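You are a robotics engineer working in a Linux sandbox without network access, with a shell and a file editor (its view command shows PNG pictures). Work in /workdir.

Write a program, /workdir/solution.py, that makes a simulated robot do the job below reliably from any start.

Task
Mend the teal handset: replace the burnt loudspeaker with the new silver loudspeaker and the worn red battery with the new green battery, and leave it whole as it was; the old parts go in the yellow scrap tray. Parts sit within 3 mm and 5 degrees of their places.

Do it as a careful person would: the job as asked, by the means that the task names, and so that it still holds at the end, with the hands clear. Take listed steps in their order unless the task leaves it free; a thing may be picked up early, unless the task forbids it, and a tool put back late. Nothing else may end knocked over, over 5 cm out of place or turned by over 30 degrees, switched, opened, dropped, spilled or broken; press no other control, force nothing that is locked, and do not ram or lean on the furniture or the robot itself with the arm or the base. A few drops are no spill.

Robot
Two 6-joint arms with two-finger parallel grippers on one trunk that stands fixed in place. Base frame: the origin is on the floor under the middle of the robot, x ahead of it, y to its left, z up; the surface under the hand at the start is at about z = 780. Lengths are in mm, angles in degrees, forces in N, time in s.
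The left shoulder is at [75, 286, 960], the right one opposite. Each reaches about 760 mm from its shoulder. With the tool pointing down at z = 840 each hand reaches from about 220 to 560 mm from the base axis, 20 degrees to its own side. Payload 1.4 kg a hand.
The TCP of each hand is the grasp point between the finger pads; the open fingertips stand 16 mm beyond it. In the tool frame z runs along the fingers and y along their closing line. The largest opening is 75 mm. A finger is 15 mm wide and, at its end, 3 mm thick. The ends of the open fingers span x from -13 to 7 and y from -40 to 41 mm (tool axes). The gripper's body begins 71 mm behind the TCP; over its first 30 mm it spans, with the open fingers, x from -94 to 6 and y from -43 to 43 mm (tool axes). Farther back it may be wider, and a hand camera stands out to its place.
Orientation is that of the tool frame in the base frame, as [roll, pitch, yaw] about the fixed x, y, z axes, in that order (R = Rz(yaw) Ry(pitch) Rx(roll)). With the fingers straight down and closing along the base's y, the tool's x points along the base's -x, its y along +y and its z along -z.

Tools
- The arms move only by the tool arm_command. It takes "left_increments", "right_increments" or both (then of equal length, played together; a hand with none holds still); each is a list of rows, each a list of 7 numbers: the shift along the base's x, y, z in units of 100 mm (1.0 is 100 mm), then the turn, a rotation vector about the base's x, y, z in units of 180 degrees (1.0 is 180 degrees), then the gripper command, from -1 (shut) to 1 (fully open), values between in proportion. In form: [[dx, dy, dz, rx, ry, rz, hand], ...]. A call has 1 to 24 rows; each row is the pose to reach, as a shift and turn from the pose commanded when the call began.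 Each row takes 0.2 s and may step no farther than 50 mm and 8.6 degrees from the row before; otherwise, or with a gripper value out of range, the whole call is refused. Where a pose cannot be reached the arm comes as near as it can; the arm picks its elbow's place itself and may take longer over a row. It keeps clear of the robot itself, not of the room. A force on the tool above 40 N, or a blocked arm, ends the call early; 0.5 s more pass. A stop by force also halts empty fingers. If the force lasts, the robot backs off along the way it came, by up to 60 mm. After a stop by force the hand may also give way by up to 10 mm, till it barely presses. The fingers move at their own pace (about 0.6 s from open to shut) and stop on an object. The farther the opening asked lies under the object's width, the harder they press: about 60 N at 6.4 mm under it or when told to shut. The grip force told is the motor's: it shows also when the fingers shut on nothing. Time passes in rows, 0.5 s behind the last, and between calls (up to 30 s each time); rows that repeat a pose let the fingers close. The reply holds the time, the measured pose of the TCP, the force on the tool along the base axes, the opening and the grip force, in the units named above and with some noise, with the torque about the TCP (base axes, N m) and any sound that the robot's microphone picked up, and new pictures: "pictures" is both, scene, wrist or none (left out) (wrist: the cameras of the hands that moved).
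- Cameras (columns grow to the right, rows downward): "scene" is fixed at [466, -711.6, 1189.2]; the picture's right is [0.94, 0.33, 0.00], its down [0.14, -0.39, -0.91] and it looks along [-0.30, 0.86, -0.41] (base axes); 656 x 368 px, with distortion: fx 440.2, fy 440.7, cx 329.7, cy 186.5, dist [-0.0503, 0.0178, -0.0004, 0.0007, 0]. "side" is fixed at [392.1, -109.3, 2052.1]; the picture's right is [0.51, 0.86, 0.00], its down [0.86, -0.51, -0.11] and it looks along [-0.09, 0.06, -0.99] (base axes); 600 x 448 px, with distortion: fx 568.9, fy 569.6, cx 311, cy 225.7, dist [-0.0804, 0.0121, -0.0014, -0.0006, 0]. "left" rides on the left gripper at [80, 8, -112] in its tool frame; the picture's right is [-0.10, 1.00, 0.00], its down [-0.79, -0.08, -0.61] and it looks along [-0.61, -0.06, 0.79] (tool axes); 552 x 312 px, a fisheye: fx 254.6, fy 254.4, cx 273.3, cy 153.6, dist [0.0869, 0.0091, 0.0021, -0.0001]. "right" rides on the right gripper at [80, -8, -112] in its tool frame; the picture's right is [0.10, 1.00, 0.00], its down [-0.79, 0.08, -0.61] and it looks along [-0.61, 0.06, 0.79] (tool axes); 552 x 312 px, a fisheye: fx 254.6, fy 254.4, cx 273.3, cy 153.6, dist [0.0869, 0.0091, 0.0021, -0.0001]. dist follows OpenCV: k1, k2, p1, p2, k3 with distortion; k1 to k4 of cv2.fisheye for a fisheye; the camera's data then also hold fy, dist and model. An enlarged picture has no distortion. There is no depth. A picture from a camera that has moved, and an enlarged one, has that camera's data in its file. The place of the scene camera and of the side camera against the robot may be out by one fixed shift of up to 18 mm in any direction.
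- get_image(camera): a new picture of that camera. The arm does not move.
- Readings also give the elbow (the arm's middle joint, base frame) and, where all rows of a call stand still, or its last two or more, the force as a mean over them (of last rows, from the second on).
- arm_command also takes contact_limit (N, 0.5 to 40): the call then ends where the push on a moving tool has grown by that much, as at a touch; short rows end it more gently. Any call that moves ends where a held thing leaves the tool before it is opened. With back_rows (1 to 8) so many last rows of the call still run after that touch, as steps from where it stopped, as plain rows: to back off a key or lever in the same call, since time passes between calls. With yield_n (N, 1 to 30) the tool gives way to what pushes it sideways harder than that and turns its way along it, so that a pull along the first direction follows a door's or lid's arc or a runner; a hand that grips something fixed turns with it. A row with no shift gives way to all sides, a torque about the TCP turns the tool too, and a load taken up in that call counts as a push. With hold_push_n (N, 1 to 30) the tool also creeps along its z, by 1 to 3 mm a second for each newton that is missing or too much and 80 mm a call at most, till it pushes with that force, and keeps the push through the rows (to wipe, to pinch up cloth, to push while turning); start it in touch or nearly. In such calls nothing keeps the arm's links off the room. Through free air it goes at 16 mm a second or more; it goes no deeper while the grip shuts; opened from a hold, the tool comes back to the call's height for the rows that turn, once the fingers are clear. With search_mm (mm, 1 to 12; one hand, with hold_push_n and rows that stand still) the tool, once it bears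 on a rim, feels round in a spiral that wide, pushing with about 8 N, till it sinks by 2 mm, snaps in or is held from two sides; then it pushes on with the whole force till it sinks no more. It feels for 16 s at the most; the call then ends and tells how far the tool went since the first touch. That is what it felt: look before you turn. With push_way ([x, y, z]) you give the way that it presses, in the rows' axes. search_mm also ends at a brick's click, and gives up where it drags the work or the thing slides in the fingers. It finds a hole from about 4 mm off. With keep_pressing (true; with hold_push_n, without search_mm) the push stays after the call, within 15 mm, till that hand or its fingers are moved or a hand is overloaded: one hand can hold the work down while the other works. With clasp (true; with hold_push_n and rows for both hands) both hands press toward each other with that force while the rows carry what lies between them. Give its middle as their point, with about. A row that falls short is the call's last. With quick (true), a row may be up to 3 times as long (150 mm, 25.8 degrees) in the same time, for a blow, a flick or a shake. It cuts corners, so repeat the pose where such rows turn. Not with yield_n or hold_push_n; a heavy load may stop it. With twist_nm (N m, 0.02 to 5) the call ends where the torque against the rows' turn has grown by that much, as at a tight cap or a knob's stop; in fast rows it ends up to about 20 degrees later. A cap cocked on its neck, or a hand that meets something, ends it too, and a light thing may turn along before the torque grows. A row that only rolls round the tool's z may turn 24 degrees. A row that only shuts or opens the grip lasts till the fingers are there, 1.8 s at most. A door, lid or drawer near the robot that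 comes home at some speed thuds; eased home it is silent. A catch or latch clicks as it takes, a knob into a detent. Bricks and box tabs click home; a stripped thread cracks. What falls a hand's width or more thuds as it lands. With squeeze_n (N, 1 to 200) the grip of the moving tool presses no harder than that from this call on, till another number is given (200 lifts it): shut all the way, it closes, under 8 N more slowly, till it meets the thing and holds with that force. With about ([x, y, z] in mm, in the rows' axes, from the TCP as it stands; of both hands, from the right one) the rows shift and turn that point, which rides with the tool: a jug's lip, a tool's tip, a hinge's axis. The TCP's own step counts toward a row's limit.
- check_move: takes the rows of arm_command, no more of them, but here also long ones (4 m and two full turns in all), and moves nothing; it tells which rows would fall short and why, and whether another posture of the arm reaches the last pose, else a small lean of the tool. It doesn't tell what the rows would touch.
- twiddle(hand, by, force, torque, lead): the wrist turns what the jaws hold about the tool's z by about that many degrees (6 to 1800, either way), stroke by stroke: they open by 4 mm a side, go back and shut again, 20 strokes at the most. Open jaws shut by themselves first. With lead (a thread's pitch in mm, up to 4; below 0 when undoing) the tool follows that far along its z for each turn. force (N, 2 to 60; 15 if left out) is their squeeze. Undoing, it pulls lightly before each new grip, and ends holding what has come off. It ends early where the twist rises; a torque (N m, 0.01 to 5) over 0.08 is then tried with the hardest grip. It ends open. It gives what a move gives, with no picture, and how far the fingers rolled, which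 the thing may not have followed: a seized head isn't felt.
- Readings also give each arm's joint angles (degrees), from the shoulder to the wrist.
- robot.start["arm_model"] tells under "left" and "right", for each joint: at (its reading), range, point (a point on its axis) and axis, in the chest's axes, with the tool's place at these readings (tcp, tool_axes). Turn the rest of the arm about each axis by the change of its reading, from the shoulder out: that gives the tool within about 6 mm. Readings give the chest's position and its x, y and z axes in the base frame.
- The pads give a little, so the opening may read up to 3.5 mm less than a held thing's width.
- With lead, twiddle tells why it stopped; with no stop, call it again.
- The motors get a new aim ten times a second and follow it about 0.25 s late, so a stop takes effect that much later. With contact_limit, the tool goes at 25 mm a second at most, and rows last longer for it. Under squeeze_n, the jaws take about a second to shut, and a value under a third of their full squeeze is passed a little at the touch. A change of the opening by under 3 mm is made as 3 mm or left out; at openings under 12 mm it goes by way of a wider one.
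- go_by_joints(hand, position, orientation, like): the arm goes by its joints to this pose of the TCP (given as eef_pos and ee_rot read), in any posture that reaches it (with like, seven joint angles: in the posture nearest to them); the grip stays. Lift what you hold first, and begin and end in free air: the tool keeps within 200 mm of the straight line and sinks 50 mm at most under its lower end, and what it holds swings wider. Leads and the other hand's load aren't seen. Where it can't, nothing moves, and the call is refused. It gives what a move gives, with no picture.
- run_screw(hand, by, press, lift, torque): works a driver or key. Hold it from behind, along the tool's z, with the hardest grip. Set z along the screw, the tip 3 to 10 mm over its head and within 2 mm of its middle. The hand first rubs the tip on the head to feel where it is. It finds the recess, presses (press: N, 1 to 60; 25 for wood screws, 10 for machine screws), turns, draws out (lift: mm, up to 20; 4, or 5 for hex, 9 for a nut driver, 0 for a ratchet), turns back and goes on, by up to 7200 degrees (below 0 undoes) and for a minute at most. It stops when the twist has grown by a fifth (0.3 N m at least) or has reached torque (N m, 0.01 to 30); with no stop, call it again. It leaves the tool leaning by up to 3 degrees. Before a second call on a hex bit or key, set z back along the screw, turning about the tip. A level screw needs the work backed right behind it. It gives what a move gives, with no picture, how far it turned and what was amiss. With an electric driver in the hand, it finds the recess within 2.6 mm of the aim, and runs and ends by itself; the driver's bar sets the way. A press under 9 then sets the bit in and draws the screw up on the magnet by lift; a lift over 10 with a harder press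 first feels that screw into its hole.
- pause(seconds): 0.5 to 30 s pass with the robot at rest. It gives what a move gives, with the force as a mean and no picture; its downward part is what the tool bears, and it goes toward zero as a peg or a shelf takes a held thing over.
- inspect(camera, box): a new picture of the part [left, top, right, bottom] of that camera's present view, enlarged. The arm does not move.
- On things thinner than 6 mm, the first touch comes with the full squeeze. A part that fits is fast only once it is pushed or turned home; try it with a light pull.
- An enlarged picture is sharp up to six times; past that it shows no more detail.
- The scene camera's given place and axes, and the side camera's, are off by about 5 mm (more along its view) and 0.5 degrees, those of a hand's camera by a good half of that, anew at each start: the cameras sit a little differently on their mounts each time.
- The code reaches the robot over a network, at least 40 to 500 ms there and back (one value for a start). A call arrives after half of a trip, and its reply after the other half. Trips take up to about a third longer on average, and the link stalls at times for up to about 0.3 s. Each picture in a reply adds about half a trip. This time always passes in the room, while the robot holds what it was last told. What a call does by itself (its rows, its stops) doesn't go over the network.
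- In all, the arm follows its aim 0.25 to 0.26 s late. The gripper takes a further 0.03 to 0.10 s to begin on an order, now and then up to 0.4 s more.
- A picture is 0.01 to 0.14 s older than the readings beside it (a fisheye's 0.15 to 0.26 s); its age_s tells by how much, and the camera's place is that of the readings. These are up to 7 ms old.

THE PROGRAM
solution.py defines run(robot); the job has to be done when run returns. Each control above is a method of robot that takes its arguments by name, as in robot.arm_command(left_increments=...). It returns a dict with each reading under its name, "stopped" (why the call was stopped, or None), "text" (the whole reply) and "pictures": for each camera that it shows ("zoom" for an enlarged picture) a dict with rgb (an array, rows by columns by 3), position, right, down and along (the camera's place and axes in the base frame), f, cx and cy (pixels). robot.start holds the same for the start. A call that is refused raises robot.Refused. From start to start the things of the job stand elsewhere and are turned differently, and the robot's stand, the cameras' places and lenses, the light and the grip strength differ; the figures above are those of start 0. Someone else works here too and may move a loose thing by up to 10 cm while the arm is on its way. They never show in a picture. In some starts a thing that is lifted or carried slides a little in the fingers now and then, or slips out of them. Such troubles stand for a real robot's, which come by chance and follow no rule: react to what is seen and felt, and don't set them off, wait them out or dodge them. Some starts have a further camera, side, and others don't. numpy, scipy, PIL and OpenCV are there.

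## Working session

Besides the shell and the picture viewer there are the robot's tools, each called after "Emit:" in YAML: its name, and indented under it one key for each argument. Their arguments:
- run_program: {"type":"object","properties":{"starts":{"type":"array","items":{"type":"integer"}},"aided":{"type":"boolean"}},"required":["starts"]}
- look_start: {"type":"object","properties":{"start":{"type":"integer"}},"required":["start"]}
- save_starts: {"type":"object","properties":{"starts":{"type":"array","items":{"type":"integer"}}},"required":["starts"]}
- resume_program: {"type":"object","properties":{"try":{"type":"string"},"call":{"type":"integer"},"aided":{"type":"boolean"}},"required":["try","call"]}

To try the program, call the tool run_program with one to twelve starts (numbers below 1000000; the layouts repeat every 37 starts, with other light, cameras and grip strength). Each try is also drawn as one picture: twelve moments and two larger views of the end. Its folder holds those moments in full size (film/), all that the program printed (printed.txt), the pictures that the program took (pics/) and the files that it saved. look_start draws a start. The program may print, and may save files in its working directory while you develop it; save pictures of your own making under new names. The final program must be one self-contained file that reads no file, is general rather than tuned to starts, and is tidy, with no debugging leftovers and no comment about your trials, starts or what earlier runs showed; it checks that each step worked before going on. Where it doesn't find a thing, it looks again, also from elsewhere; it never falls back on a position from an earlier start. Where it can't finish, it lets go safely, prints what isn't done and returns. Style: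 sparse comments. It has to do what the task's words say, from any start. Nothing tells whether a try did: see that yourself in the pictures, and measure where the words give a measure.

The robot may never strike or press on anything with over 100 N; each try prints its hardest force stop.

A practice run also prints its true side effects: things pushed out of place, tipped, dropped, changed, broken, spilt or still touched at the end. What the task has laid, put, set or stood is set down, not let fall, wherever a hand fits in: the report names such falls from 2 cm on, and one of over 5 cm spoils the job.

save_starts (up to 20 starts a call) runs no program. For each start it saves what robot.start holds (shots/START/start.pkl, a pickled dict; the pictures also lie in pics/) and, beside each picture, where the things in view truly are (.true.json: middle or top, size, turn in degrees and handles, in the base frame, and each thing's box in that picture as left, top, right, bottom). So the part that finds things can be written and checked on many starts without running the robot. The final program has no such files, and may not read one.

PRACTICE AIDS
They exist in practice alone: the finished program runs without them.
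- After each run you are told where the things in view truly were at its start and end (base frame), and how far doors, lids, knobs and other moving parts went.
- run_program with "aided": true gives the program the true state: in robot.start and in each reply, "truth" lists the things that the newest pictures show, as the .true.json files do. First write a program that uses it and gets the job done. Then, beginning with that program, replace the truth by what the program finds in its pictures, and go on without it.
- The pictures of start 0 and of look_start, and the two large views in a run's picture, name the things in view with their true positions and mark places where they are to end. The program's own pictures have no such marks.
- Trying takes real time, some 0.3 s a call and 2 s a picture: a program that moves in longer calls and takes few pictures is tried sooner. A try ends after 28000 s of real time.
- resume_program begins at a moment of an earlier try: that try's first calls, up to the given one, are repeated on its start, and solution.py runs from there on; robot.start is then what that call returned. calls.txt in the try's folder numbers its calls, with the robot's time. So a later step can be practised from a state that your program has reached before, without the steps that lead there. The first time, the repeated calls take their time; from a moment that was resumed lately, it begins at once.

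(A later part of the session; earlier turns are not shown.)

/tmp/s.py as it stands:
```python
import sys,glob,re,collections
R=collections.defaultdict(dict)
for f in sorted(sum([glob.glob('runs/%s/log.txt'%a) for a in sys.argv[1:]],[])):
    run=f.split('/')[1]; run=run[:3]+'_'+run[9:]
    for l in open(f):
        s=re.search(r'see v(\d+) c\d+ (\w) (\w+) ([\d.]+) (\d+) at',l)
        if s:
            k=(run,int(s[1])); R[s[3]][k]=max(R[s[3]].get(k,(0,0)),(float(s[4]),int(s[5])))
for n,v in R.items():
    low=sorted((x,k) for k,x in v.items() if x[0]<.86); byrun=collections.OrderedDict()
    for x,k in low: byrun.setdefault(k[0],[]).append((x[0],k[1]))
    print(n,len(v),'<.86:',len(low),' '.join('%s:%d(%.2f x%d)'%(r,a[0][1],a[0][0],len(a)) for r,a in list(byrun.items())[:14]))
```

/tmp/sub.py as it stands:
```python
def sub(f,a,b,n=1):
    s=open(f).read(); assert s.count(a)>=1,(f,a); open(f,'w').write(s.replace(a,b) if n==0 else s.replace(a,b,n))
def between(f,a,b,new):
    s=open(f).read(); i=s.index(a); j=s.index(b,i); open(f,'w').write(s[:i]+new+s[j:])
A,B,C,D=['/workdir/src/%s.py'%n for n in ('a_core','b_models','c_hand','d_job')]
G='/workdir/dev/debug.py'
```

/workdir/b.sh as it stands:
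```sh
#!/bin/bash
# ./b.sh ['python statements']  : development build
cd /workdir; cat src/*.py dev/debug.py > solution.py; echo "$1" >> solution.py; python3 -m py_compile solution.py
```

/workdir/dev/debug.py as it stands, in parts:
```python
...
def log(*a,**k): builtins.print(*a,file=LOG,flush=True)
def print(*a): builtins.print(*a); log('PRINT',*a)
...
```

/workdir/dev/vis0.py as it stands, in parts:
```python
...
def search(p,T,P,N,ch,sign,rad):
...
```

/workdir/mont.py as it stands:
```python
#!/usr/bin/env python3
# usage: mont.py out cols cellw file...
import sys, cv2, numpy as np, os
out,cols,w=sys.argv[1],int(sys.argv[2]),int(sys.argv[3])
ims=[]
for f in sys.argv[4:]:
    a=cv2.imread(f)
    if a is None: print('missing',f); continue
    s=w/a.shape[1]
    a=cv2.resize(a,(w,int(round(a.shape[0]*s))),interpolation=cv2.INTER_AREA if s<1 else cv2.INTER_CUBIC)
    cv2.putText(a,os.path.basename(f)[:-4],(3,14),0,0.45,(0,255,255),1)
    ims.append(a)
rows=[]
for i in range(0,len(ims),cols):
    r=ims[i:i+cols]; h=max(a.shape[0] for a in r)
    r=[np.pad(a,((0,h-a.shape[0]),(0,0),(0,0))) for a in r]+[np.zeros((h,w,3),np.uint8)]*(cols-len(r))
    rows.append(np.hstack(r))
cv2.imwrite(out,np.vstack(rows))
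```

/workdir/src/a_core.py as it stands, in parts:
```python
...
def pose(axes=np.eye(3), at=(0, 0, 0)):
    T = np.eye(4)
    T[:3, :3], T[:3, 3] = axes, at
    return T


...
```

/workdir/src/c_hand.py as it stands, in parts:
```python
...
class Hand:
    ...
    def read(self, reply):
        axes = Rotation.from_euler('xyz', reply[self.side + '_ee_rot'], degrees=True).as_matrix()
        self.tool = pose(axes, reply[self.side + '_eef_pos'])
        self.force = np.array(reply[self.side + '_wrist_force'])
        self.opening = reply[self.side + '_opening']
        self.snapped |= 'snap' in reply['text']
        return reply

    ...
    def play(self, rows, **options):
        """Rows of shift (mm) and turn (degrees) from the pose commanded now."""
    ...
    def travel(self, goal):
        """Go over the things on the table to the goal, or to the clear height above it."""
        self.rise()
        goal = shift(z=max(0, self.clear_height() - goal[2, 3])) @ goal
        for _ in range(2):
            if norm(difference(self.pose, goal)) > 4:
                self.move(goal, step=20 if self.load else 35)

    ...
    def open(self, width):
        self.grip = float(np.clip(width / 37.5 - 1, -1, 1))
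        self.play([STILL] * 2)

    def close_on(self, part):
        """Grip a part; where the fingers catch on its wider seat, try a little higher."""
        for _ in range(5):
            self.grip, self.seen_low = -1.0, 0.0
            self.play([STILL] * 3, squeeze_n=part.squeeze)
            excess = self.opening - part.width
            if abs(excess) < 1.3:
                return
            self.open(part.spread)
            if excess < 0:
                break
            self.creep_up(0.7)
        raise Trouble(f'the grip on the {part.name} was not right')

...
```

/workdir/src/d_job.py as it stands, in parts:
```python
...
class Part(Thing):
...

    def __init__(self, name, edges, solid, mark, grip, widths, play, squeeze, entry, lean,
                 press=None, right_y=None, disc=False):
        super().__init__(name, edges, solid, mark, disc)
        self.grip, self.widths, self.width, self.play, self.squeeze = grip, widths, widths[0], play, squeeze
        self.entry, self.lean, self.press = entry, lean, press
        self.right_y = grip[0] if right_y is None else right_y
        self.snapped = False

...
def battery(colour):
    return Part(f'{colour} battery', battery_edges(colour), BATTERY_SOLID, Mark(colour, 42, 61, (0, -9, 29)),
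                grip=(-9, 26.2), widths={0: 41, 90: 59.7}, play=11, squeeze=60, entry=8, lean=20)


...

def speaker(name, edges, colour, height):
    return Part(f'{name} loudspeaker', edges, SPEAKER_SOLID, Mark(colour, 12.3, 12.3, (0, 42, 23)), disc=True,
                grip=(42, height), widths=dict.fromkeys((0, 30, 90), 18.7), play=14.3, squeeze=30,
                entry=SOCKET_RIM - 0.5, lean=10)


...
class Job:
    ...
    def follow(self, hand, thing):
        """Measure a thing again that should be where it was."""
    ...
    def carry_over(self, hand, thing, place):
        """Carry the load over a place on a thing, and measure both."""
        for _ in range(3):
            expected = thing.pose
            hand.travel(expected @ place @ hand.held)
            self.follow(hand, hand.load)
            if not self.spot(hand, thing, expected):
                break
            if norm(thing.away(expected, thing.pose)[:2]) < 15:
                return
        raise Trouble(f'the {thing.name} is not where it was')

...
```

Emit:
resume_program:
  try: "070_start66"
  call: 389
  aided: true

```text
start 66: the program ran to its end; ended at 539 s after 2 calls; force stops 0; side effects: none; picture: runs/074_start66/film.png
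truly, at the start (base frame, mm): silver loudspeaker middle [580.0, -281.0, 797.0], turned -109.0 degrees; green battery middle [561.0, -336.0, 797.0], turned -109.0 degrees; teal handset middle [510.0, -100.0, 797.0], turned -90.0 degrees; inner frame middle [510.0, -100.0, 805.0], turned -90.0 degrees; teal cover middle [510.0, -100.0, 809.0], turned -90.0 degrees; yellow scrap tray top [505.0, 90.0, 784.0], turned -90.0 degrees; yellow scrap tray middle [505.0, 90.0, 790.0], turned -90.0 degrees; steel phone holder middle [510.0, -100.0, 789.0], turned -90.0 degrees; soldering iron middle [665.0, 26.0, 811.0], turned 0.0 degrees; speaker board middle [625.0, -100.0, 781.0], turned -90.0 degrees; spares block middle [563.0, -313.0, 787.0], turned -109.0 degrees; iron rest middle [665.0, 35.0, 800.0], turned -90.0 degrees
truly, at the end (base frame, mm): silver loudspeaker middle [580.0, -281.0, 797.0], turned -116.0 degrees; green battery middle [561.0, -336.0, 797.0], turned -109.0 degrees; teal handset middle [508.0, -101.0, 797.0], turned -90.0 degrees; inner frame middle [406.0, 94.0, 786.0], turned -90.0 degrees; teal cover middle [405.0, -44.0, 784.0], turned -90.0 degrees; worn red battery middle [510.0, 82.0, 787.0], turned -90.0 degrees; yellow scrap tray top [505.0, 90.0, 784.0], turned -90.0 degrees; spares block middle [563.0, -313.0, 787.0], turned -109.0 degrees; speaker board middle [625.0, -100.0, 781.0], turned -90.0 degrees; steel phone holder middle [508.0, -101.0, 789.0], turned -90.0 degrees; yellow cloth middle [811.0, -334.0, 783.0], its own corners [[730.0, -262.0, 787.0], [740.0, -409.0, 783.0], [887.0, -404.0, 784.0], [874.0, -261.0, 783.0]], 100% lying open; spare battery middle [822.0, -175.0, 782.0], turned 94.0 degrees; new speaker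 middle [825.0, -115.0, 782.0], turned -90.0 degrees; iron rest middle [665.0, 35.0, 800.0], turned -90.0 degrees; battery charger middle [910.0, -230.0, 789.0], turned -90.0 degrees; soldering iron middle [665.0, 26.0, 811.0], turned 0.0 degrees
truly, parts that move: station heat knob turns from -120 (shut) to 120 (open) degrees: -120 at the start, -120 to -120 on the way, -120 at the end; top drawer slides from 0 (shut) to 273 (open) mm: 0 at the start, 0 to 0 on the way, 0 at the end
[([580.0, -281.0, 797.0], -116.0, 0), ([580.0, -281.0, 797.0], -116.0, 0)]
```

Emit:
resume_program:
  try: "070_start67"
  call: 351
  aided: true

```text
start 67: the program ran to its end; ended at 374 s after 2 calls; force stops 0; side effects: none; picture: runs/075_start67/film.png
truly, at the start (base frame, mm): silver loudspeaker middle [379.0, -69.0, 797.0], turned -115.0 degrees; green battery middle [354.0, -121.0, 797.0], turned -115.0 degrees; teal handset middle [410.0, 100.0, 797.0], turned -90.0 degrees; inner frame middle [410.0, 100.0, 805.0], turned -90.0 degrees; teal cover middle [410.0, 100.0, 809.0], turned -90.0 degrees; yellow scrap tray top [405.0, 290.0, 784.0], turned -90.0 degrees; yellow scrap tray middle [405.0, 290.0, 790.0], turned -90.0 degrees; steel phone holder middle [410.0, 100.0, 789.0], turned -90.0 degrees; soldering iron middle [565.0, 226.0, 811.0], turned 0.0 degrees; iron rest middle [565.0, 235.0, 800.0], turned -90.0 degrees; speaker board middle [525.0, 100.0, 781.0], turned -90.0 degrees; spares block middle [358.0, -99.0, 787.0], turned -115.0 degrees; brass wool middle [675.0, 200.0, 794.0]; brass wool pot middle [675.0, 200.0, 795.0], turned -90.0 degrees; iron cord middle [552.0, 498.0, 786.0]; screw dish middle [695.0,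 300.0, 787.0], turned -90.0 degrees
truly, at the end (base frame, mm): silver loudspeaker middle [381.0, -71.0, 797.0], turned -126.0 degrees; green battery middle [354.0, -121.0, 797.0], turned -115.0 degrees; teal handset middle [410.0, 99.0, 797.0], turned -90.0 degrees; inner frame middle [301.0, 159.0, 786.0], turned -90.0 degrees; teal cover middle [301.0, 293.0, 784.0], turned -90.0 degrees; spares block middle [358.0, -99.0, 787.0], turned -115.0 degrees; steel phone holder middle [410.0, 99.0, 789.0], turned -90.0 degrees; speaker board middle [525.0, 100.0, 781.0], turned -90.0 degrees; yellow cloth middle [711.0, -134.0, 783.0], its own corners [[630.0, -62.0, 787.0], [640.0, -209.0, 783.0], [787.0, -204.0, 784.0], [774.0, -61.0, 783.0]], 100% lying open; spare battery middle [722.0, 25.0, 782.0], turned 94.0 degrees; iron rest middle [565.0, 235.0, 800.0], turned -90.0 degrees; yellow scrap tray middle [405.0, 290.0, 790.0], turned -90.0 degrees; soldering iron middle [565.0, 226.0, 811.0], turned 0.0 degrees; new speaker middle [725.0, 85.0, 782.0], turned -90.0 degrees; brass wool middle [675.0, 200.0, 794.0]; brass wool pot middle [675.0, 200.0, 795.0], turned -90.0 degrees
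[([381.0, -71.0, 797.0], -126.0, 0), ([381.0, -71.0, 797.0], -126.0, 0)]
```

```bash
cd /workdir && cat > /tmp/rg.py <<'E'
import glob,re,numpy as np
rows=[]
for f in sorted(glob.glob('runs/0[56][0-9]_*/log.txt')):
    L=open(f).read().split('\n')
    for i,l in enumerate(L):
        if 'SOUNDED silver' in l:
            out=[];prev=None
            for m in L[i+1:]:
                if m.lstrip().startswith('*') or 'PRINT' in m: break
                g=re.search(r'c\d+ (\w) t\d+ n(\d+) \[([^\]]*)\] -> \[([^\]]*)\].* op ([\d.]+) .*L(\d+)',m)
                if g:
                    way=np.array(g[3].split(),float); p=np.array(g[4].split(),float); op=float(g[5])
                    if not way.any() and g[2]=='3' and prev is not None: out.append('%+.1f/%.1f'%(p[2]-prev[2],op))
                    prev=p; lean=g[6]
            rows.append((f[5:-8],lean,out))
print(len(rows),'pinches; grips per pinch',np.bincount([len(r[2]) for r in rows]))
for r in rows:
    if len(r[2])>1: print(*r)
E
python3 /tmp/rg.py
```

```text
Traceback (most recent call last):
  File "/tmp/rg.py", line 15, in <module>
    rows.append((f[5:-8],lean,out))
                         ^^^^
NameError: name 'lean' is not defined. Did you mean: 'len'?
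```

```bash
cd /workdir && sed -i "s/out=\[\];prev=None/out=[];prev=None;lean='?'/; s#runs/0\[56\]\[0-9\]_#runs/06[0-9]_#" /tmp/rg.py && python3 /tmp/rg.py
```

```text
49 pinches; grips per pinch [ 2 41  5  1]
060_start92 4 ['+1.3/18.6', '+0.0/18.6']
060_start93 0 ['+0.5/18.8', '+0.0/18.8']
060_start94 4 ['+1.0/18.6', '-0.1/18.6', '-0.5/18.6']
063_start95 14 ['-0.9/18.7', '+0.5/18.7']
066_start132 4 ['+0.8/18.7', '-1.0/18.8']
066_start151 2 ['+0.8/18.7', '-0.3/18.7']
```

```bash
cd /workdir && cat > solution.py <<'E'
def run(robot):
    def show(tag, r):
        t = robot.get_image(camera='right').get('truth') or []
        print(tag, r['right_eef_pos'], r['right_opening'], r['right_wrist_force'], [(x['centre'], x['yaw'], x['tilt']) for x in t if x['name'].startswith('silver')])
    show('closed', robot.start)
    show('opened', robot.arm_command(right_increments=[[0] * 6 + [33 / 37.5 - 1]] * 2))
E
```

```text
(no output)
```

Emit:
resume_program:
  try: "070_start66"
  call: 382
  aided: true

```text
start 66: the program ran to its end; ended at 534 s after 3 calls; force stops 0; side effects: none; picture: runs/076_start66/film.png
truly, at the start (base frame, mm): silver loudspeaker middle [580.0, -281.0, 797.0], turned -109.0 degrees; green battery middle [561.0, -336.0, 797.0], turned -109.0 degrees; teal handset middle [510.0, -100.0, 797.0], turned -90.0 degrees; inner frame middle [510.0, -100.0, 805.0], turned -90.0 degrees; teal cover middle [510.0, -100.0, 809.0], turned -90.0 degrees; yellow scrap tray top [505.0, 90.0, 784.0], turned -90.0 degrees; yellow scrap tray middle [505.0, 90.0, 790.0], turned -90.0 degrees; steel phone holder middle [510.0, -100.0, 789.0], turned -90.0 degrees; soldering iron middle [665.0, 26.0, 811.0], turned 0.0 degrees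; speaker board middle [625.0, -100.0, 781.0], turned -90.0 degrees; spares block middle [563.0, -313.0, 787.0], turned -109.0 degrees; iron rest middle [665.0, 35.0, 800.0], turned -90.0 degrees
truly, at the end (base frame, mm): silver loudspeaker middle [580.0, -281.0, 797.0], turned -116.0 degrees; green battery middle [561.0, -336.0, 797.0], turned -109.0 degrees; teal handset middle [508.0, -101.0, 797.0], turned -90.0 degrees; inner frame middle [406.0, 94.0, 786.0], turned -90.0 degrees; teal cover middle [405.0, -44.0, 784.0], turned -90.0 degrees; worn red battery middle [510.0, 82.0, 787.0], turned -90.0 degrees; yellow scrap tray top [505.0, 90.0, 784.0], turned -90.0 degrees; spares block middle [563.0, -313.0, 787.0], turned -109.0 degrees; speaker board middle [625.0, -100.0, 781.0], turned -90.0 degrees; steel phone holder middle [508.0, -101.0, 789.0], turned -90.0 degrees; yellow cloth middle [811.0, -334.0, 783.0], its own corners [[730.0, -262.0, 787.0], [740.0, -409.0, 783.0], [887.0, -404.0, 784.0], [874.0, -261.0, 783.0]], 100% lying open; spare battery middle [822.0, -175.0, 782.0], turned 94.0 degrees; new speaker middle [825.0, -115.0, 782.0], turned -90.0 degrees; iron rest middle [665.0, 35.0, 800.0], turned -90.0 degrees; battery charger middle [910.0, -230.0, 789.0], turned -90.0 degrees; soldering iron middle [665.0, 26.0, 811.0], turned 0.0 degrees
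truly, parts that move: station heat knob turns from -120 (shut) to 120 (open) degrees: -120 at the start, -120 to -120 on the way, -120 at the end; top drawer slides from 0 (shut) to 273 (open) mm: 0 at the start, 0 to 0 on the way, 0 at the end
closed [582.6, -279.4, 816.7] 18.6 [3.6, -0.2, 2.4] [([580.0, -281.0, 797.0], -116.0, 2)]
opened [582.7, -279.4, 816.8] 32.5 [0.1, -0.1, -0.3] [([580.0, -281.0, 797.0], -116.0, 0)]
```

```bash
cd /workdir && cat > solution.py <<'E'
def run(robot):
    def show(tag, r):
        t = robot.get_image(camera='right').get('truth') or []
        print(tag, r['right_eef_pos'], r['right_opening'], r['right_wrist_force'], [(x['centre'], x['yaw'], x['tilt']) for x in t if x['name'].startswith('silver')])
    show('before', robot.pause(seconds=0.5))
    show('closed', robot.arm_command(right_increments=[[0] * 6 + [-1]] * 3, squeeze_n=30))
E
```

```text
(no output)
```

Emit:
resume_program:
  try: "070_start66"
  call: 381
  aided: true

```text
start 66: the program ran to its end; ended at 533 s after 4 calls; force stops 0; side effects: good speaker is still touched; picture: runs/077_start66/film.png
truly, at the start (base frame, mm): silver loudspeaker middle [580.0, -281.0, 797.0], turned -109.0 degrees; green battery middle [561.0, -336.0, 797.0], turned -109.0 degrees; teal handset middle [510.0, -100.0, 797.0], turned -90.0 degrees; inner frame middle [510.0, -100.0, 805.0], turned -90.0 degrees; teal cover middle [510.0, -100.0, 809.0], turned -90.0 degrees; yellow scrap tray top [505.0, 90.0, 784.0], turned -90.0 degrees; yellow scrap tray middle [505.0, 90.0, 790.0], turned -90.0 degrees; steel phone holder middle [510.0, -100.0, 789.0], turned -90.0 degrees; soldering iron middle [665.0, 26.0, 811.0], turned 0.0 degrees;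 speaker board middle [625.0, -100.0, 781.0], turned -90.0 degrees; spares block middle [563.0, -313.0, 787.0], turned -109.0 degrees; iron rest middle [665.0, 35.0, 800.0], turned -90.0 degrees
truly, at the end (base frame, mm): silver loudspeaker middle [580.0, -281.0, 797.0], turned -117.0 degrees; green battery middle [561.0, -336.0, 797.0], turned -109.0 degrees; teal handset middle [508.0, -101.0, 797.0], turned -90.0 degrees; inner frame middle [406.0, 94.0, 786.0], turned -90.0 degrees; teal cover middle [405.0, -44.0, 784.0], turned -90.0 degrees; worn red battery middle [510.0, 82.0, 787.0], turned -90.0 degrees; yellow scrap tray top [505.0, 90.0, 784.0], turned -90.0 degrees; spares block middle [563.0, -313.0, 787.0], turned -109.0 degrees; speaker board middle [625.0, -100.0, 781.0], turned -90.0 degrees; steel phone holder middle [508.0, -101.0, 789.0], turned -90.0 degrees; yellow cloth middle [811.0, -334.0, 783.0], its own corners [[730.0, -262.0, 787.0], [740.0, -409.0, 783.0], [887.0, -404.0, 784.0], [874.0, -261.0, 783.0]], 100% lying open; spare battery middle [822.0, -175.0, 782.0], turned 94.0 degrees; new speaker middle [825.0, -115.0, 782.0], turned -90.0 degrees; iron rest middle [665.0, 35.0, 800.0], turned -90.0 degrees; battery charger middle [910.0, -230.0, 789.0], turned -90.0 degrees; soldering iron middle [665.0, 26.0, 811.0], turned 0.0 degrees
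truly, parts that move: station heat knob turns from -120 (shut) to 120 (open) degrees: -120 at the start, -120 to -120 on the way, -120 at the end; top drawer slides from 0 (shut) to 273 (open) mm: 0 at the start, 0 to 0 on the way, 0 at the end
before [582.4, -279.6, 815.2] 32.9 [4.3, -1.2, 0.1] [([580.0, -281.0, 797.0], -109.0, 0)]
closed [582.8, -279.5, 816.7] 18.6 [4.7, 0.1, 2.2] [([580.0, -281.0, 797.0], -117.0, 0)]
```

```bash
cd /workdir && cat > solution.py <<'E'
def run(robot):
    def show(tag, r):
        t = robot.get_image(camera='right').get('truth') or []
        print(tag, r['right_eef_pos'], r['right_opening'], r['right_wrist_force'], [(x['centre'], x['yaw'], x['tilt']) for x in t if x['name'].startswith('silver')])
    show('before', robot.pause(seconds=0.5))
    robot.inspect(camera='right', box=[230, 110, 330, 210])
    show('soft', robot.arm_command(right_increments=[[0] * 6 + [-1]] * 3, squeeze_n=5))
    robot.inspect(camera='right', box=[230, 110, 330, 210])
    show('closed', robot.arm_command(right_increments=[[0] * 6 + [-1]] * 3, squeeze_n=30))
    robot.inspect(camera='right', box=[230, 110, 330, 210])
E
```

```text
(no output)
```

Emit:
resume_program:
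  try: "070_start66"
  call: 381
  aided: true

```text
start 66: the program ran to its end; ended at 537 s after 9 calls; force stops 0; side effects: good speaker is still touched; picture: runs/078_start66/film.png
truly, at the start (base frame, mm): silver loudspeaker middle [580.0, -281.0, 797.0], turned -109.0 degrees; green battery middle [561.0, -336.0, 797.0], turned -109.0 degrees; teal handset middle [510.0, -100.0, 797.0], turned -90.0 degrees; inner frame middle [510.0, -100.0, 805.0], turned -90.0 degrees; teal cover middle [510.0, -100.0, 809.0], turned -90.0 degrees; yellow scrap tray top [505.0, 90.0, 784.0], turned -90.0 degrees; yellow scrap tray middle [505.0, 90.0, 790.0], turned -90.0 degrees; steel phone holder middle [510.0, -100.0, 789.0], turned -90.0 degrees; soldering iron middle [665.0, 26.0, 811.0], turned 0.0 degrees; speaker board middle [625.0, -100.0, 781.0], turned -90.0 degrees; spares block middle [563.0, -313.0, 787.0], turned -109.0 degrees; iron rest middle [665.0, 35.0, 800.0], turned -90.0 degrees
truly, at the end (base frame, mm): silver loudspeaker middle [579.0, -281.0, 798.0], turned -109.0 degrees; green battery middle [561.0, -336.0, 797.0], turned -109.0 degrees; teal handset middle [508.0, -101.0, 797.0], turned -90.0 degrees; inner frame middle [406.0, 94.0, 786.0], turned -90.0 degrees; teal cover middle [405.0, -44.0, 784.0], turned -90.0 degrees; burnt loudspeaker middle [511.0, 131.0, 787.0], turned -92.0 degrees; worn red battery middle [510.0, 82.0, 787.0], turned -90.0 degrees; yellow scrap tray top [505.0, 90.0, 784.0], turned -90.0 degrees; spares block middle [563.0, -313.0, 787.0], turned -109.0 degrees; speaker board middle [625.0, -100.0, 781.0], turned -90.0 degrees; steel phone holder middle [508.0, -101.0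, 789.0], turned -90.0 degrees; yellow cloth middle [811.0, -334.0, 783.0], its own corners [[730.0, -262.0, 787.0], [740.0, -409.0, 783.0], [887.0, -404.0, 784.0], [874.0, -261.0, 783.0]], 100% lying open; spare battery middle [822.0, -175.0, 782.0], turned 94.0 degrees; new speaker middle [825.0, -115.0, 782.0], turned -90.0 degrees; iron rest middle [665.0, 35.0, 800.0], turned -90.0 degrees; battery charger middle [910.0, -230.0, 789.0], turned -90.0 degrees
before [582.3, -279.5, 815.4] 32.9 [3.8, -1.2, -0.4] [([580.0, -281.0, 797.0], -109.0, 0)]
soft [582.3, -279.4, 814.8] 19.2 [4.2, -0.7, -0.7] [([579.0, -281.0, 797.0], -109.0, 0)]
closed [582.4, -279.2, 815.3] 18.6 [2.9, 0.1, 0.3] [([579.0, -281.0, 798.0], -109.0, 0)]
```

```bash
cd /workdir && ./b.sh "TRIES=2"; cat dev/spin.py >> solution.py; cat >> solution.py <<'E'
NGRIPS=10
def CLOSE(hand,part,k):
    if k%2==0:
        p=hand.pose; hand.grip=-1.0; hand.play([STILL]*3,squeeze_n=5); q=hand.pose; op=hand.opening
        hand.close_on(part); log('SOFT %.2f %.2f op %.1f'%(q[2,3]-p[2,3],hand.pose[2,3]-q[2,3],op))
    else: hand.close_on(part)
E
python3 -m py_compile solution.py
```

```text
(no output)
```

Emit:
run_program:
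  starts: [66,67,29,30,35,61]
  aided: true

```text
start 66: the program ran to its end; ended at 313 s after 273 calls; force stops 0; side effects: none; picture: runs/079_start66/film.png
truly, at the start (base frame, mm): silver loudspeaker middle [580.0, -281.0, 797.0], turned -109.0 degrees; green battery middle [561.0, -336.0, 797.0], turned -109.0 degrees; teal handset middle [510.0, -100.0, 797.0], turned -90.0 degrees; inner frame middle [510.0, -100.0, 805.0], turned -90.0 degrees; teal cover middle [510.0, -100.0, 809.0], turned -90.0 degrees; yellow scrap tray top [505.0, 90.0, 784.0], turned -90.0 degrees; yellow scrap tray middle [505.0, 90.0, 790.0], turned -90.0 degrees; steel phone holder middle [510.0, -100.0, 789.0], turned -90.0 degrees; soldering iron middle [665.0, 26.0, 811.0], turned 0.0 degrees; speaker board middle [625.0, -100.0, 781.0], turned -90.0 degrees; spares block middle [563.0, -313.0, 787.0], turned -109.0 degrees; iron rest middle [665.0, 35.0, 800.0], turned -90.0 degrees
truly, at the end (base frame, mm): silver loudspeaker middle [582.0, -280.0, 797.0], turned -110.0 degrees; green battery middle [562.0, -336.0, 797.0], turned -109.0 degrees; teal handset middle [510.0, -100.0, 797.0], turned -90.0 degrees; inner frame middle [510.0, -100.0, 805.0], turned -90.0 degrees; teal cover middle [510.0, -100.0, 809.0], turned -90.0 degrees; yellow scrap tray top [505.0, 90.0, 784.0], turned -90.0 degrees; spares block middle [563.0, -313.0, 787.0], turned -109.0 degrees
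truly, parts that move: station heat knob turns from -120 (shut) to 120 (open) degrees: -120 at the start, -120 to -120 on the way, -120 at the end
The handset is mended and the old parts are in the scrap tray.

start 67: the program ran to its end; ended at 203 s after 240 calls; force stops 0; side effects: none; picture: runs/079_start67/film.png
truly, at the start (base frame, mm): silver loudspeaker middle [379.0, -69.0, 797.0], turned -115.0 degrees; green battery middle [354.0, -121.0, 797.0], turned -115.0 degrees; teal handset middle [410.0, 100.0, 797.0], turned -90.0 degrees; inner frame middle [410.0, 100.0, 805.0], turned -90.0 degrees; teal cover middle [410.0, 100.0, 809.0], turned -90.0 degrees; yellow scrap tray top [405.0, 290.0, 784.0], turned -90.0 degrees; yellow scrap tray middle [405.0, 290.0, 790.0], turned -90.0 degrees; steel phone holder middle [410.0, 100.0, 789.0], turned -90.0 degrees; soldering iron middle [565.0, 226.0, 811.0], turned 0.0 degrees; iron rest middle [565.0, 235.0, 800.0], turned -90.0 degrees; speaker board middle [525.0, 100.0, 781.0], turned -90.0 degrees; spares block middle [358.0, -99.0, 787.0], turned -115.0 degrees; brass wool middle [675.0, 200.0, 794.0]; brass wool pot middle [675.0, 200.0, 795.0], turned -90.0 degrees; iron cord middle [552.0, 498.0, 786.0]; screw dish middle [695.0, 300.0, 787.0], turned -90.0 degrees
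truly, at the end (base frame, mm): silver loudspeaker middle [382.0, -70.0, 797.0], turned -125.0 degrees; green battery middle [354.0, -121.0, 797.0], turned -115.0 degrees; teal handset middle [410.0, 100.0, 797.0], turned -90.0 degrees; inner frame middle [410.0, 100.0, 805.0], turned -90.0 degrees; teal cover middle [410.0, 100.0, 809.0], turned -90.0 degrees; yellow scrap tray top [405.0, 290.0, 784.0], turned -90.0 degrees; yellow scrap tray middle [405.0, 290.0, 790.0], turned -90.0 degrees; iron cord middle [552.0, 498.0, 786.0]; soldering iron middle [565.0, 226.0, 811.0], turned 0.0 degrees; SIM adapter middle [632.0, 523.0, 781.0], turned 4.0 degrees; iron rest middle [565.0, 235.0, 800.0], turned -90.0 degrees; spares block middle [358.0, -99.0, 787.0], turned -115.0 degrees; steel phone holder middle [410.0, 100.0, 789.0], turned -90.0 degrees
The handset is mended and the old parts are in the scrap tray.

start 29: the program ran to its end; ended at 331 s after 283 calls; force stops 0; side effects: none; picture: runs/079_start29/film.png
truly, at the start (base frame, mm): silver loudspeaker middle [580.0, -281.0, 797.0], turned -109.0 degrees; green battery middle [561.0, -336.0, 797.0], turned -109.0 degrees; teal handset middle [510.0, -100.0, 797.0], turned -90.0 degrees; inner frame middle [510.0, -100.0, 805.0], turned -90.0 degrees; teal cover middle [510.0, -100.0, 809.0], turned -90.0 degrees; yellow scrap tray top [505.0, 90.0, 784.0], turned -90.0 degrees; yellow scrap tray middle [505.0, 90.0, 790.0], turned -90.0 degrees; steel phone holder middle [510.0, -100.0, 789.0], turned -90.0 degrees; spares block middle [563.0, -313.0, 787.0], turned -109.0 degrees; speaker board middle [625.0, -100.0, 781.0], turned -90.0 degrees; soldering iron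 middle [665.0, 26.0, 811.0], turned 0.0 degrees; iron rest middle [665.0, 35.0, 800.0], turned -90.0 degrees
truly, at the end (base frame, mm): silver loudspeaker middle [585.0, -281.0, 797.0], turned -118.0 degrees; green battery middle [561.0, -336.0, 797.0], turned -109.0 degrees; teal handset middle [510.0, -100.0, 797.0], turned -90.0 degrees; inner frame middle [510.0, -100.0, 805.0], turned -90.0 degrees; teal cover middle [510.0, -100.0, 809.0], turned -90.0 degrees; yellow scrap tray top [505.0, 90.0, 784.0], turned -90.0 degrees; spares block middle [563.0, -313.0, 787.0], turned -109.0 degrees
truly, parts that move: station heat knob turns from -120 (shut) to 120 (open) degrees: -120 at the start, -120 to -120 on the way, -120 at the end
The handset is mended and the old parts are in the scrap tray.

start 30: the program ran to its end; ended at 272 s after 231 calls; force stops 0; side effects: none; picture: runs/079_start30/film.png
truly, at the start (base frame, mm): silver loudspeaker middle [379.0, -69.0, 797.0], turned -115.0 degrees; green battery middle [354.0, -121.0, 797.0], turned -115.0 degrees; teal handset middle [410.0, 100.0, 797.0], turned -90.0 degrees; inner frame middle [410.0, 100.0, 805.0], turned -90.0 degrees; teal cover middle [410.0, 100.0, 809.0], turned -90.0 degrees; yellow scrap tray top [405.0, 290.0, 784.0], turned -90.0 degrees; spares block middle [358.0, -99.0, 787.0], turned -115.0 degrees; yellow scrap tray middle [405.0, 290.0, 790.0], turned -90.0 degrees; steel phone holder middle [410.0, 100.0, 789.0], turned -90.0 degrees; soldering iron middle [565.0, 226.0, 811.0], turned 0.0 degrees; iron rest middle [565.0, 235.0, 800.0], turned -90.0 degrees; speaker board middle [525.0, 100.0, 781.0], turned -90.0 degrees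; brass wool middle [675.0, 200.0, 794.0]; brass wool pot middle [675.0, 200.0, 795.0], turned -90.0 degrees; iron cord middle [552.0, 498.0, 786.0]; screw dish middle [695.0, 300.0, 787.0], turned -90.0 degrees
truly, at the end (base frame, mm): silver loudspeaker middle [376.0, -68.0, 797.0], turned -113.0 degrees; green battery middle [354.0, -121.0, 797.0], turned -115.0 degrees; teal handset middle [410.0, 100.0, 797.0], turned -90.0 degrees; inner frame middle [410.0, 100.0, 805.0], turned -90.0 degrees; teal cover middle [410.0, 100.0, 809.0], turned -90.0 degrees; yellow scrap tray top [405.0, 290.0, 784.0], turned -90.0 degrees; yellow scrap tray middle [405.0, 290.0, 790.0], turned -90.0 degrees; iron cord middle [552.0, 498.0, 786.0]; soldering iron middle [565.0, 226.0, 811.0], turned 0.0 degrees; iron rest middle [565.0, 235.0, 800.0], turned -90.0 degrees; spares block middle [358.0, -99.0, 787.0], turned -115.0 degrees; steel phone holder middle [410.0, 100.0, 789.0], turned -90.0 degrees
The handset is mended and the old parts are in the scrap tray.

start 35: the program ran to its end; ended at 190 s after 212 calls; force stops 0; side effects: none; picture: runs/079_start35/film.png
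truly, at the start (base frame, mm): silver loudspeaker middle [465.0, -177.0, 797.0], turned -104.0 degrees; green battery middle [451.0, -233.0, 797.0], turned -104.0 degrees; teal handset middle [410.0, 0.0, 797.0], turned -90.0 degrees; inner frame middle [410.0, 0.0, 805.0], turned -90.0 degrees; teal cover middle [410.0, 0.0, 809.0], turned -90.0 degrees; yellow scrap tray top [405.0, 190.0, 784.0], turned -90.0 degrees; yellow scrap tray middle [405.0, 190.0, 790.0], turned -90.0 degrees; steel phone holder middle [410.0, 0.0, 789.0], turned -90.0 degrees; soldering iron middle [565.0, 126.0, 811.0], turned 0.0 degrees; iron rest middle [565.0, 135.0, 800.0], turned -90.0 degrees; speaker board middle [525.0, 0.0, 781.0], turned -90.0 degrees; spares block middle [450.0, -210.0, 787.0], turned -104.0 degrees; iron cord middle [552.0, 398.0, 786.0]; brass wool middle [675.0, 100.0, 794.0]; brass wool pot middle [675.0, 100.0, 795.0], turned -90.0 degrees; screw dish middle [695.0, 200.0, 787.0], turned -90.0 degrees
truly, at the end (base frame, mm): silver loudspeaker middle [464.0, -174.0, 797.0], turned -104.0 degrees; green battery middle [451.0, -233.0, 797.0], turned -104.0 degrees; teal handset middle [410.0, 0.0, 797.0], turned -90.0 degrees; inner frame middle [410.0, 0.0, 805.0], turned -90.0 degrees; teal cover middle [410.0, 0.0, 809.0], turned -90.0 degrees; yellow scrap tray top [405.0, 190.0, 784.0], turned -90.0 degrees; iron cord middle [552.0, 398.0, 786.0]; yellow scrap tray middle [405.0, 190.0, 790.0], turned -90.0 degrees; spares block middle [450.0, -210.0, 787.0], turned -104.0 degrees; SIM adapter middle [632.0, 423.0, 781.0], turned 4.0 degrees
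The handset is mended and the old parts are in the scrap tray.

start 61: the program ran to its end; ended at 218 s after 228 calls; force stops 0; side effects: none; picture: runs/079_start61/film.png
truly, at the start (base frame, mm): silver loudspeaker middle [372.0, -113.0, 797.0], turned -98.0 degrees; green battery middle [363.0, -171.0, 797.0], turned -98.0 degrees; teal handset middle [410.0, 50.0, 797.0], turned -90.0 degrees; inner frame middle [410.0, 50.0, 805.0], turned -90.0 degrees; teal cover middle [410.0, 50.0, 809.0], turned -90.0 degrees; yellow scrap tray top [405.0, 240.0, 784.0], turned -90.0 degrees; spares block middle [360.0, -148.0, 787.0], turned -98.0 degrees; steel phone holder middle [410.0, 50.0, 789.0], turned -90.0 degrees; yellow scrap tray middle [405.0, 240.0, 790.0], turned -90.0 degrees; speaker board middle [525.0, 50.0, 781.0], turned -90.0 degrees; soldering iron middle [565.0, 176.0, 811.0], turned 0.0 degrees; iron rest middle [565.0, 185.0, 800.0], turned -90.0 degrees; brass wool middle [675.0, 150.0, 794.0]; brass wool pot middle [675.0, 150.0, 795.0], turned -90.0 degrees
truly, at the end (base frame, mm): silver loudspeaker middle [370.0, -117.0, 797.0], turned -107.0 degrees; green battery middle [363.0, -171.0, 797.0], turned -98.0 degrees; teal handset middle [410.0, 50.0, 797.0], turned -90.0 degrees; inner frame middle [410.0, 50.0, 805.0], turned -90.0 degrees; teal cover middle [410.0, 50.0, 809.0], turned -90.0 degrees; yellow scrap tray top [405.0, 240.0, 784.0], turned -90.0 degrees; yellow scrap tray middle [405.0, 240.0, 790.0], turned -90.0 degrees; iron cord middle [552.0, 448.0, 786.0]; spares block middle [361.0, -148.0, 787.0], turned -98.0 degrees; SIM adapter middle [632.0, 473.0, 781.0], turned 4.0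 degrees; station heat knob middle [649.0, 464.0, 807.0], turned to -120.0 degrees (shut -120.0, open 120.0)
truly, parts that move: station heat knob turns from -120 (shut) to 120 (open) degrees: -120 at the start, -120 to -120 on the way, -120 at the end
The handset is mended and the old parts are in the scrap tray.
```

```bash
cd /workdir && python3 - <<'E'
import glob,re,numpy as np
runs=sorted(glob.glob('runs/*'))[-6:]
S={0:[],1:[]}; soft=[]
for d in runs:
    t=open(d+'/log.txt').read()
    o=[]
    for m in re.finditer(r'SPIN (\w L\d+) k(\d+) off \[([^\]]*)\] closemove \[([^\]]*)\] dz (\S+).*reach (\S+) close (\S+) open (\S+)',t):
        k=int(m[2])%2; S[k].append((float(m[5]),int(m[7]),int(m[8]))); o.append(('s' if k==0 else 'h')+m[7]+('/'+m[8] if int(m[8]) else '')); tag=m[1]
    soft+=[tuple(map(float,m)) for m in re.findall(r'SOFT (\S+) (\S+) op (\S+)',t)]
    print(d,tag,' '.join(o),re.findall('Trouble.*',t))
for k in S: a=np.array(S[k]); print('soft' if k==0 else 'hard',len(a),'dz sd %.2f'%a[:,0].std(),'|dz|>=1',(abs(a[:,0])>=1).sum(),'spins>1',(abs(a[:,1])>1).sum())
s=np.array(soft); print('soft move sd',s[:,0].std(),'then hard',s[:,1].std(),'op',s[:,2].min(),s[:,2].max())
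E
```

```text
runs/079_start29 r L14 s+0 h+0 s+0 h+0 s+0 h+0 s+0 h-9 s+0 h+0 []
runs/079_start30 l L4 s+1 h+0 s+0 h+1 s+0 h+0 s+0 h+0 s+0 h+0 []
runs/079_start35 r L8 s+0 h+0 s+0 h+0 s+0 h+0 s+0 h+0 s+0 h+0 []
runs/079_start61 l L16 s+0 h+0 s+0 h+0 s+0 h+0 s+0 h-8 s-1 h+0 []
runs/079_start66 r L14 s+0 h+0 s+0 h+0 s-1/+1 h+0 s+0 h+0 s+0 h-1 []
runs/079_start67 l L2 s+0 h+0 s+0 h+0 s+0 h-10 s+0 h+0 s+0 h+0 []
soft 30 dz sd 0.60 |dz|>=1 2 spins>1 0
hard 30 dz sd 0.60 |dz|>=1 6 spins>1 3
soft move sd 0.6753028127358044 then hard 0.7290015241563094 op 18.9 19.2
```

```bash
cd /workdir && python3 - <<'E'
import glob,cv2,numpy as np,subprocess
out=[]
for r in ('070_start64','070_start68','067_start26','067_start27'):
    fs=sorted(glob.glob(f'runs/{r}/pics/*_zoom.png'))
    def gold(f):
        a=cv2.imread(f).astype(float); h,w=a.shape[:2]; c=a[h//2-15:h//2+15,w//2-15:w//2+15].mean((0,1))
        e=a[:,:].mean((0,1)); return c[2]>110 and c[0]<.45*c[2] and .55<c[1]/c[2]<.85 and e[0]>.6*e[2]
    k=next(i for i,f in enumerate(fs) if i>30 and gold(f))
    out+=fs[k-24:k-4]
subprocess.run(['python3','mont.py','/tmp/m.jpg','10','140']+out)
E
```

```text
Traceback (most recent call last):
  File "<stdin>", line 8, in <module>
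StopIteration
```

View /tmp/m.jpg

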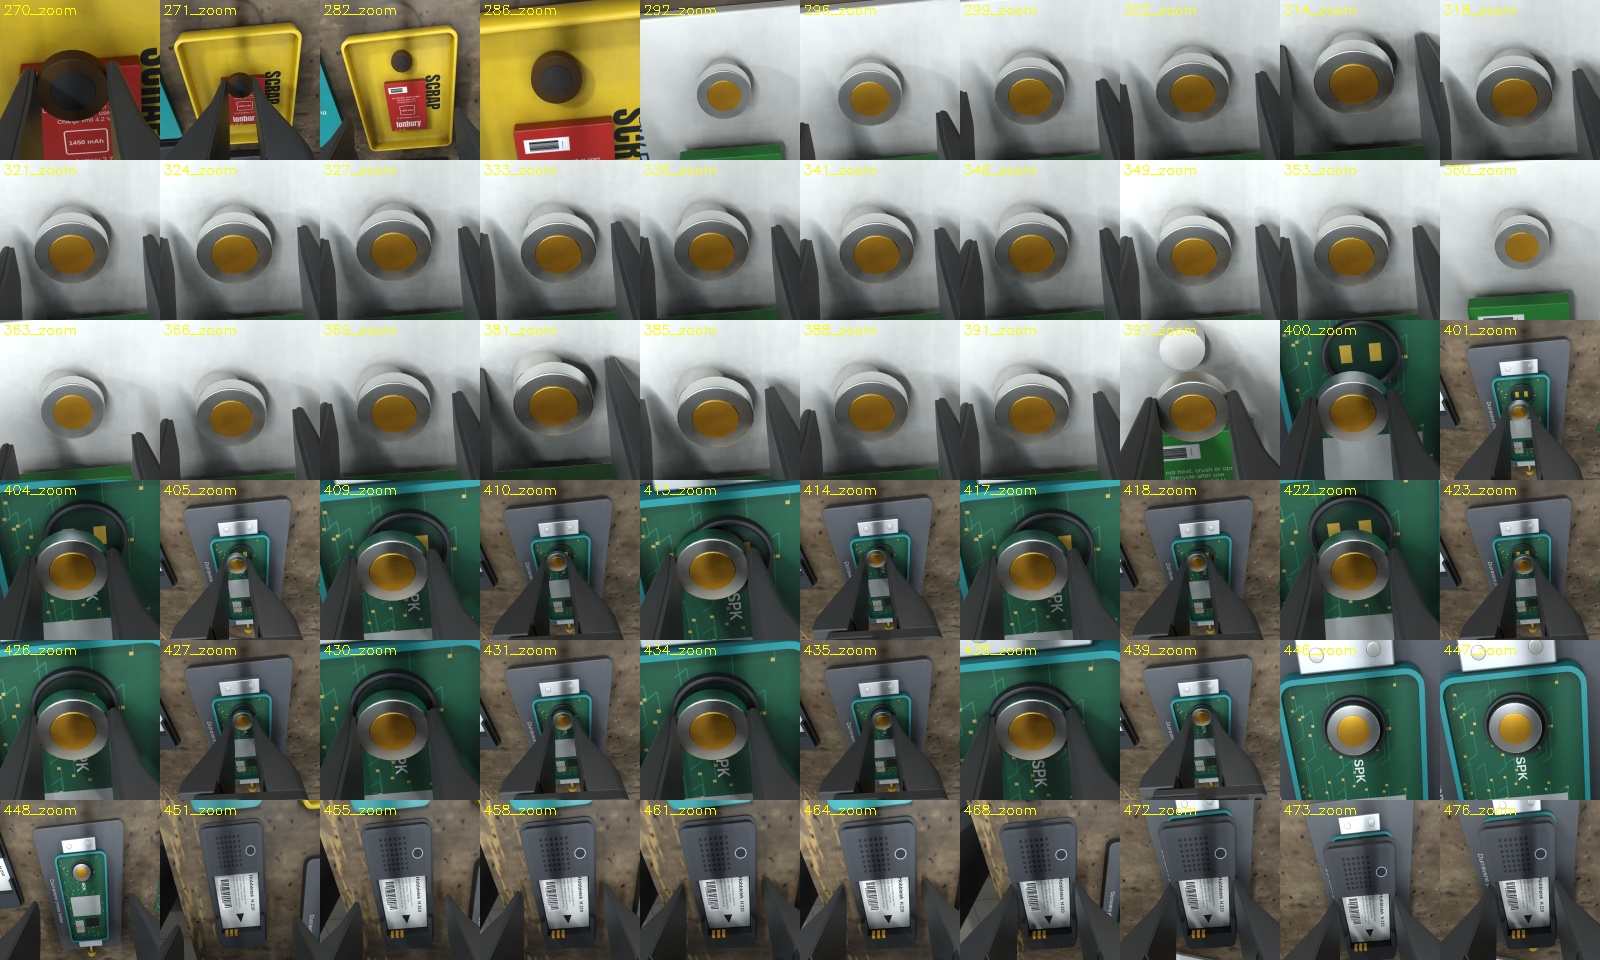

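```bash
cd /workdir && python3 mont.py /tmp/m3.jpg 12 120 $(for r in 070_start64 070_start68 067_start26 067_start27; do ls runs/$r/pics/*_zoom.png | sed -n 38,61p; done)
```

```text
(no output)
```

View /tmp/m3.jpg

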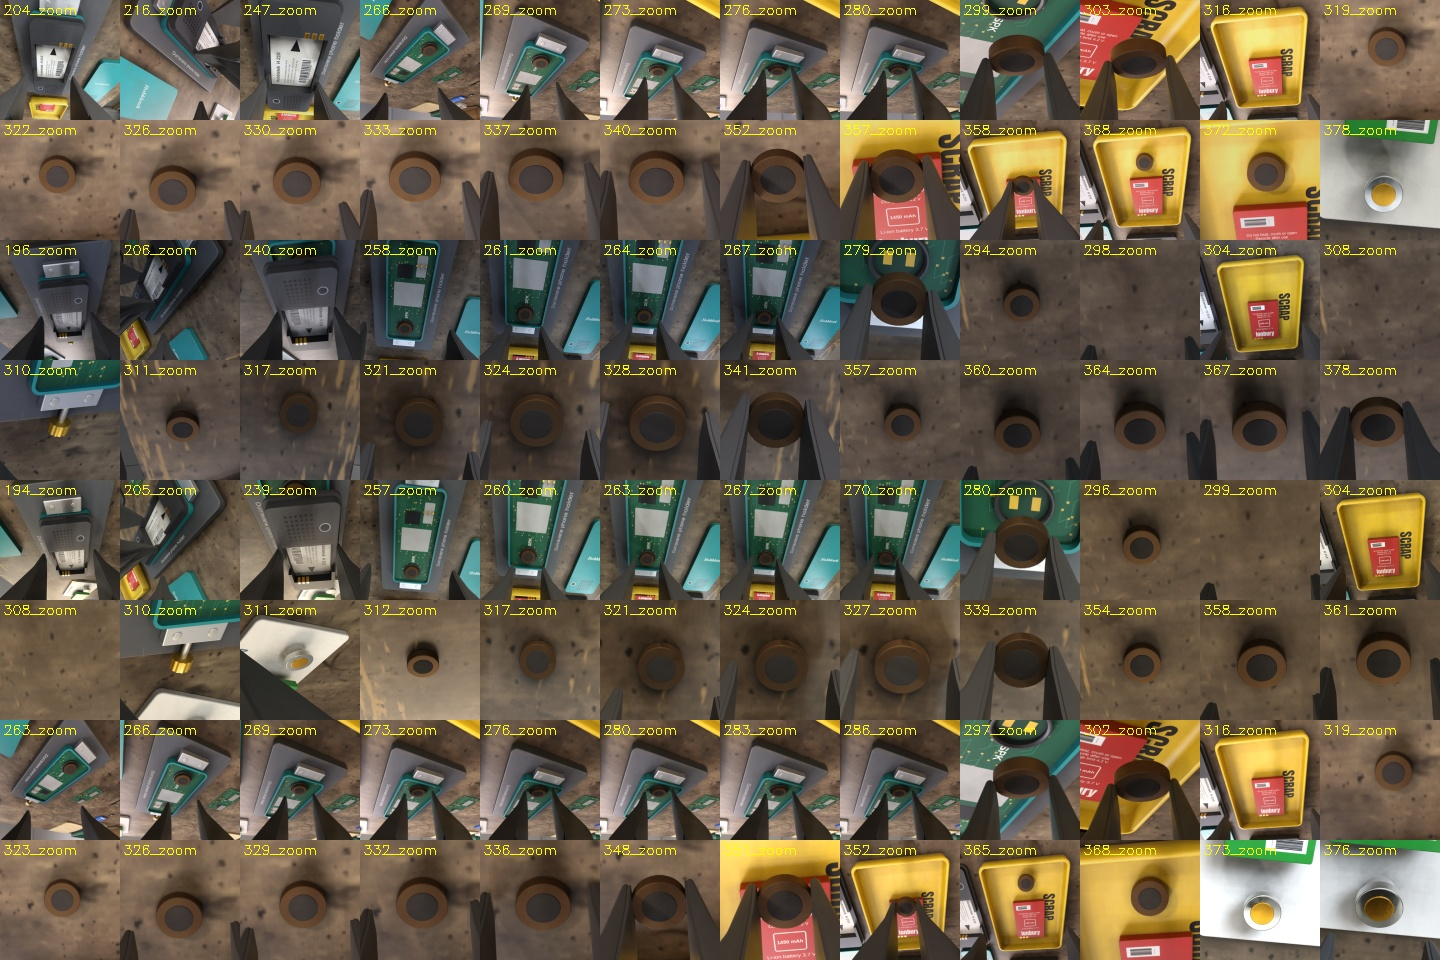

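```bash
cd /workdir && python3 - <<'E'
exec(open('/tmp/sub.py').read())
sub(C,'''            self.play([STILL] * 3, squeeze_n=part.squeeze)
''','''            for squeeze in part.squeezes:
                self.play([STILL] * 3, squeeze_n=squeeze)
''')
sub(D,"grip, widths, play, squeeze, entry, lean,","grip, widths, play, squeezes, entry, lean,")
sub(D,"self.play, self.squeeze = grip, widths, widths[0], play, squeeze","self.play, self.squeezes = grip, widths, widths[0], play, squeezes")
sub(D,"squeeze=60,","squeezes=[60],",0)
sub(D,"play=14.3, squeeze=30,\n                entry=SOCKET_RIM - 0.5, lean=10)","play=14.3,\n                squeezes=[5, 30], entry=SOCKET_RIM - 0.5, lean=10)")
sub(D,"def speaker(name, edges, colour, height):\n",'def speaker(name, edges, colour, height):\n    """A loudspeaker; the fingers first close on it softly, so as not to spin it."""\n')
sub(D,'''            hand.travel(expected @ place @ hand.held)
            self.follow(hand, hand.load)
''','''            hand.travel(expected @ place @ hand.held)
            if hand.load is not self.burnt:  # brown hardly shows against the red battery
                self.follow(hand, hand.load)
''')
E
grep -n "squeeze" src/*.py; cat src/*.py > solution.py && python3 -m py_compile solution.py && md5sum solution.py; awk 'length>125{print FNR": "length}' solution.py
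```

```text
src/c_hand.py:135:            for squeeze in part.squeezes:
src/c_hand.py:136:                self.play([STILL] * 3, squeeze_n=squeeze)
src/d_job.py:32:    def __init__(self, name, edges, solid, mark, grip, widths, play, squeezes, entry, lean,
src/d_job.py:35:        self.grip, self.widths, self.width, self.play, self.squeezes = grip, widths, widths[0], play, squeezes
src/d_job.py:55:                grip=(-9, 26.2), widths={0: 41, 90: 59.7}, play=11, squeezes=[60], entry=8, lean=20)
src/d_job.py:66:                squeezes=[5, 30], entry=SOCKET_RIM - 0.5, lean=10)
src/d_job.py:85:                          grip=(12, 26.8), widths={0: 54}, play=12, squeezes=[60], entry=7, lean=30, press=33, right_y=-12)
src/d_job.py:87:                          grip=(12, 27.3), widths={0: 48.6}, play=15.4, squeezes=[60], entry=2, lean=30, press=23, right_y=-31)
9d9fa43f407f8ffee469a82c39edc298  solution.py
790: 127
```

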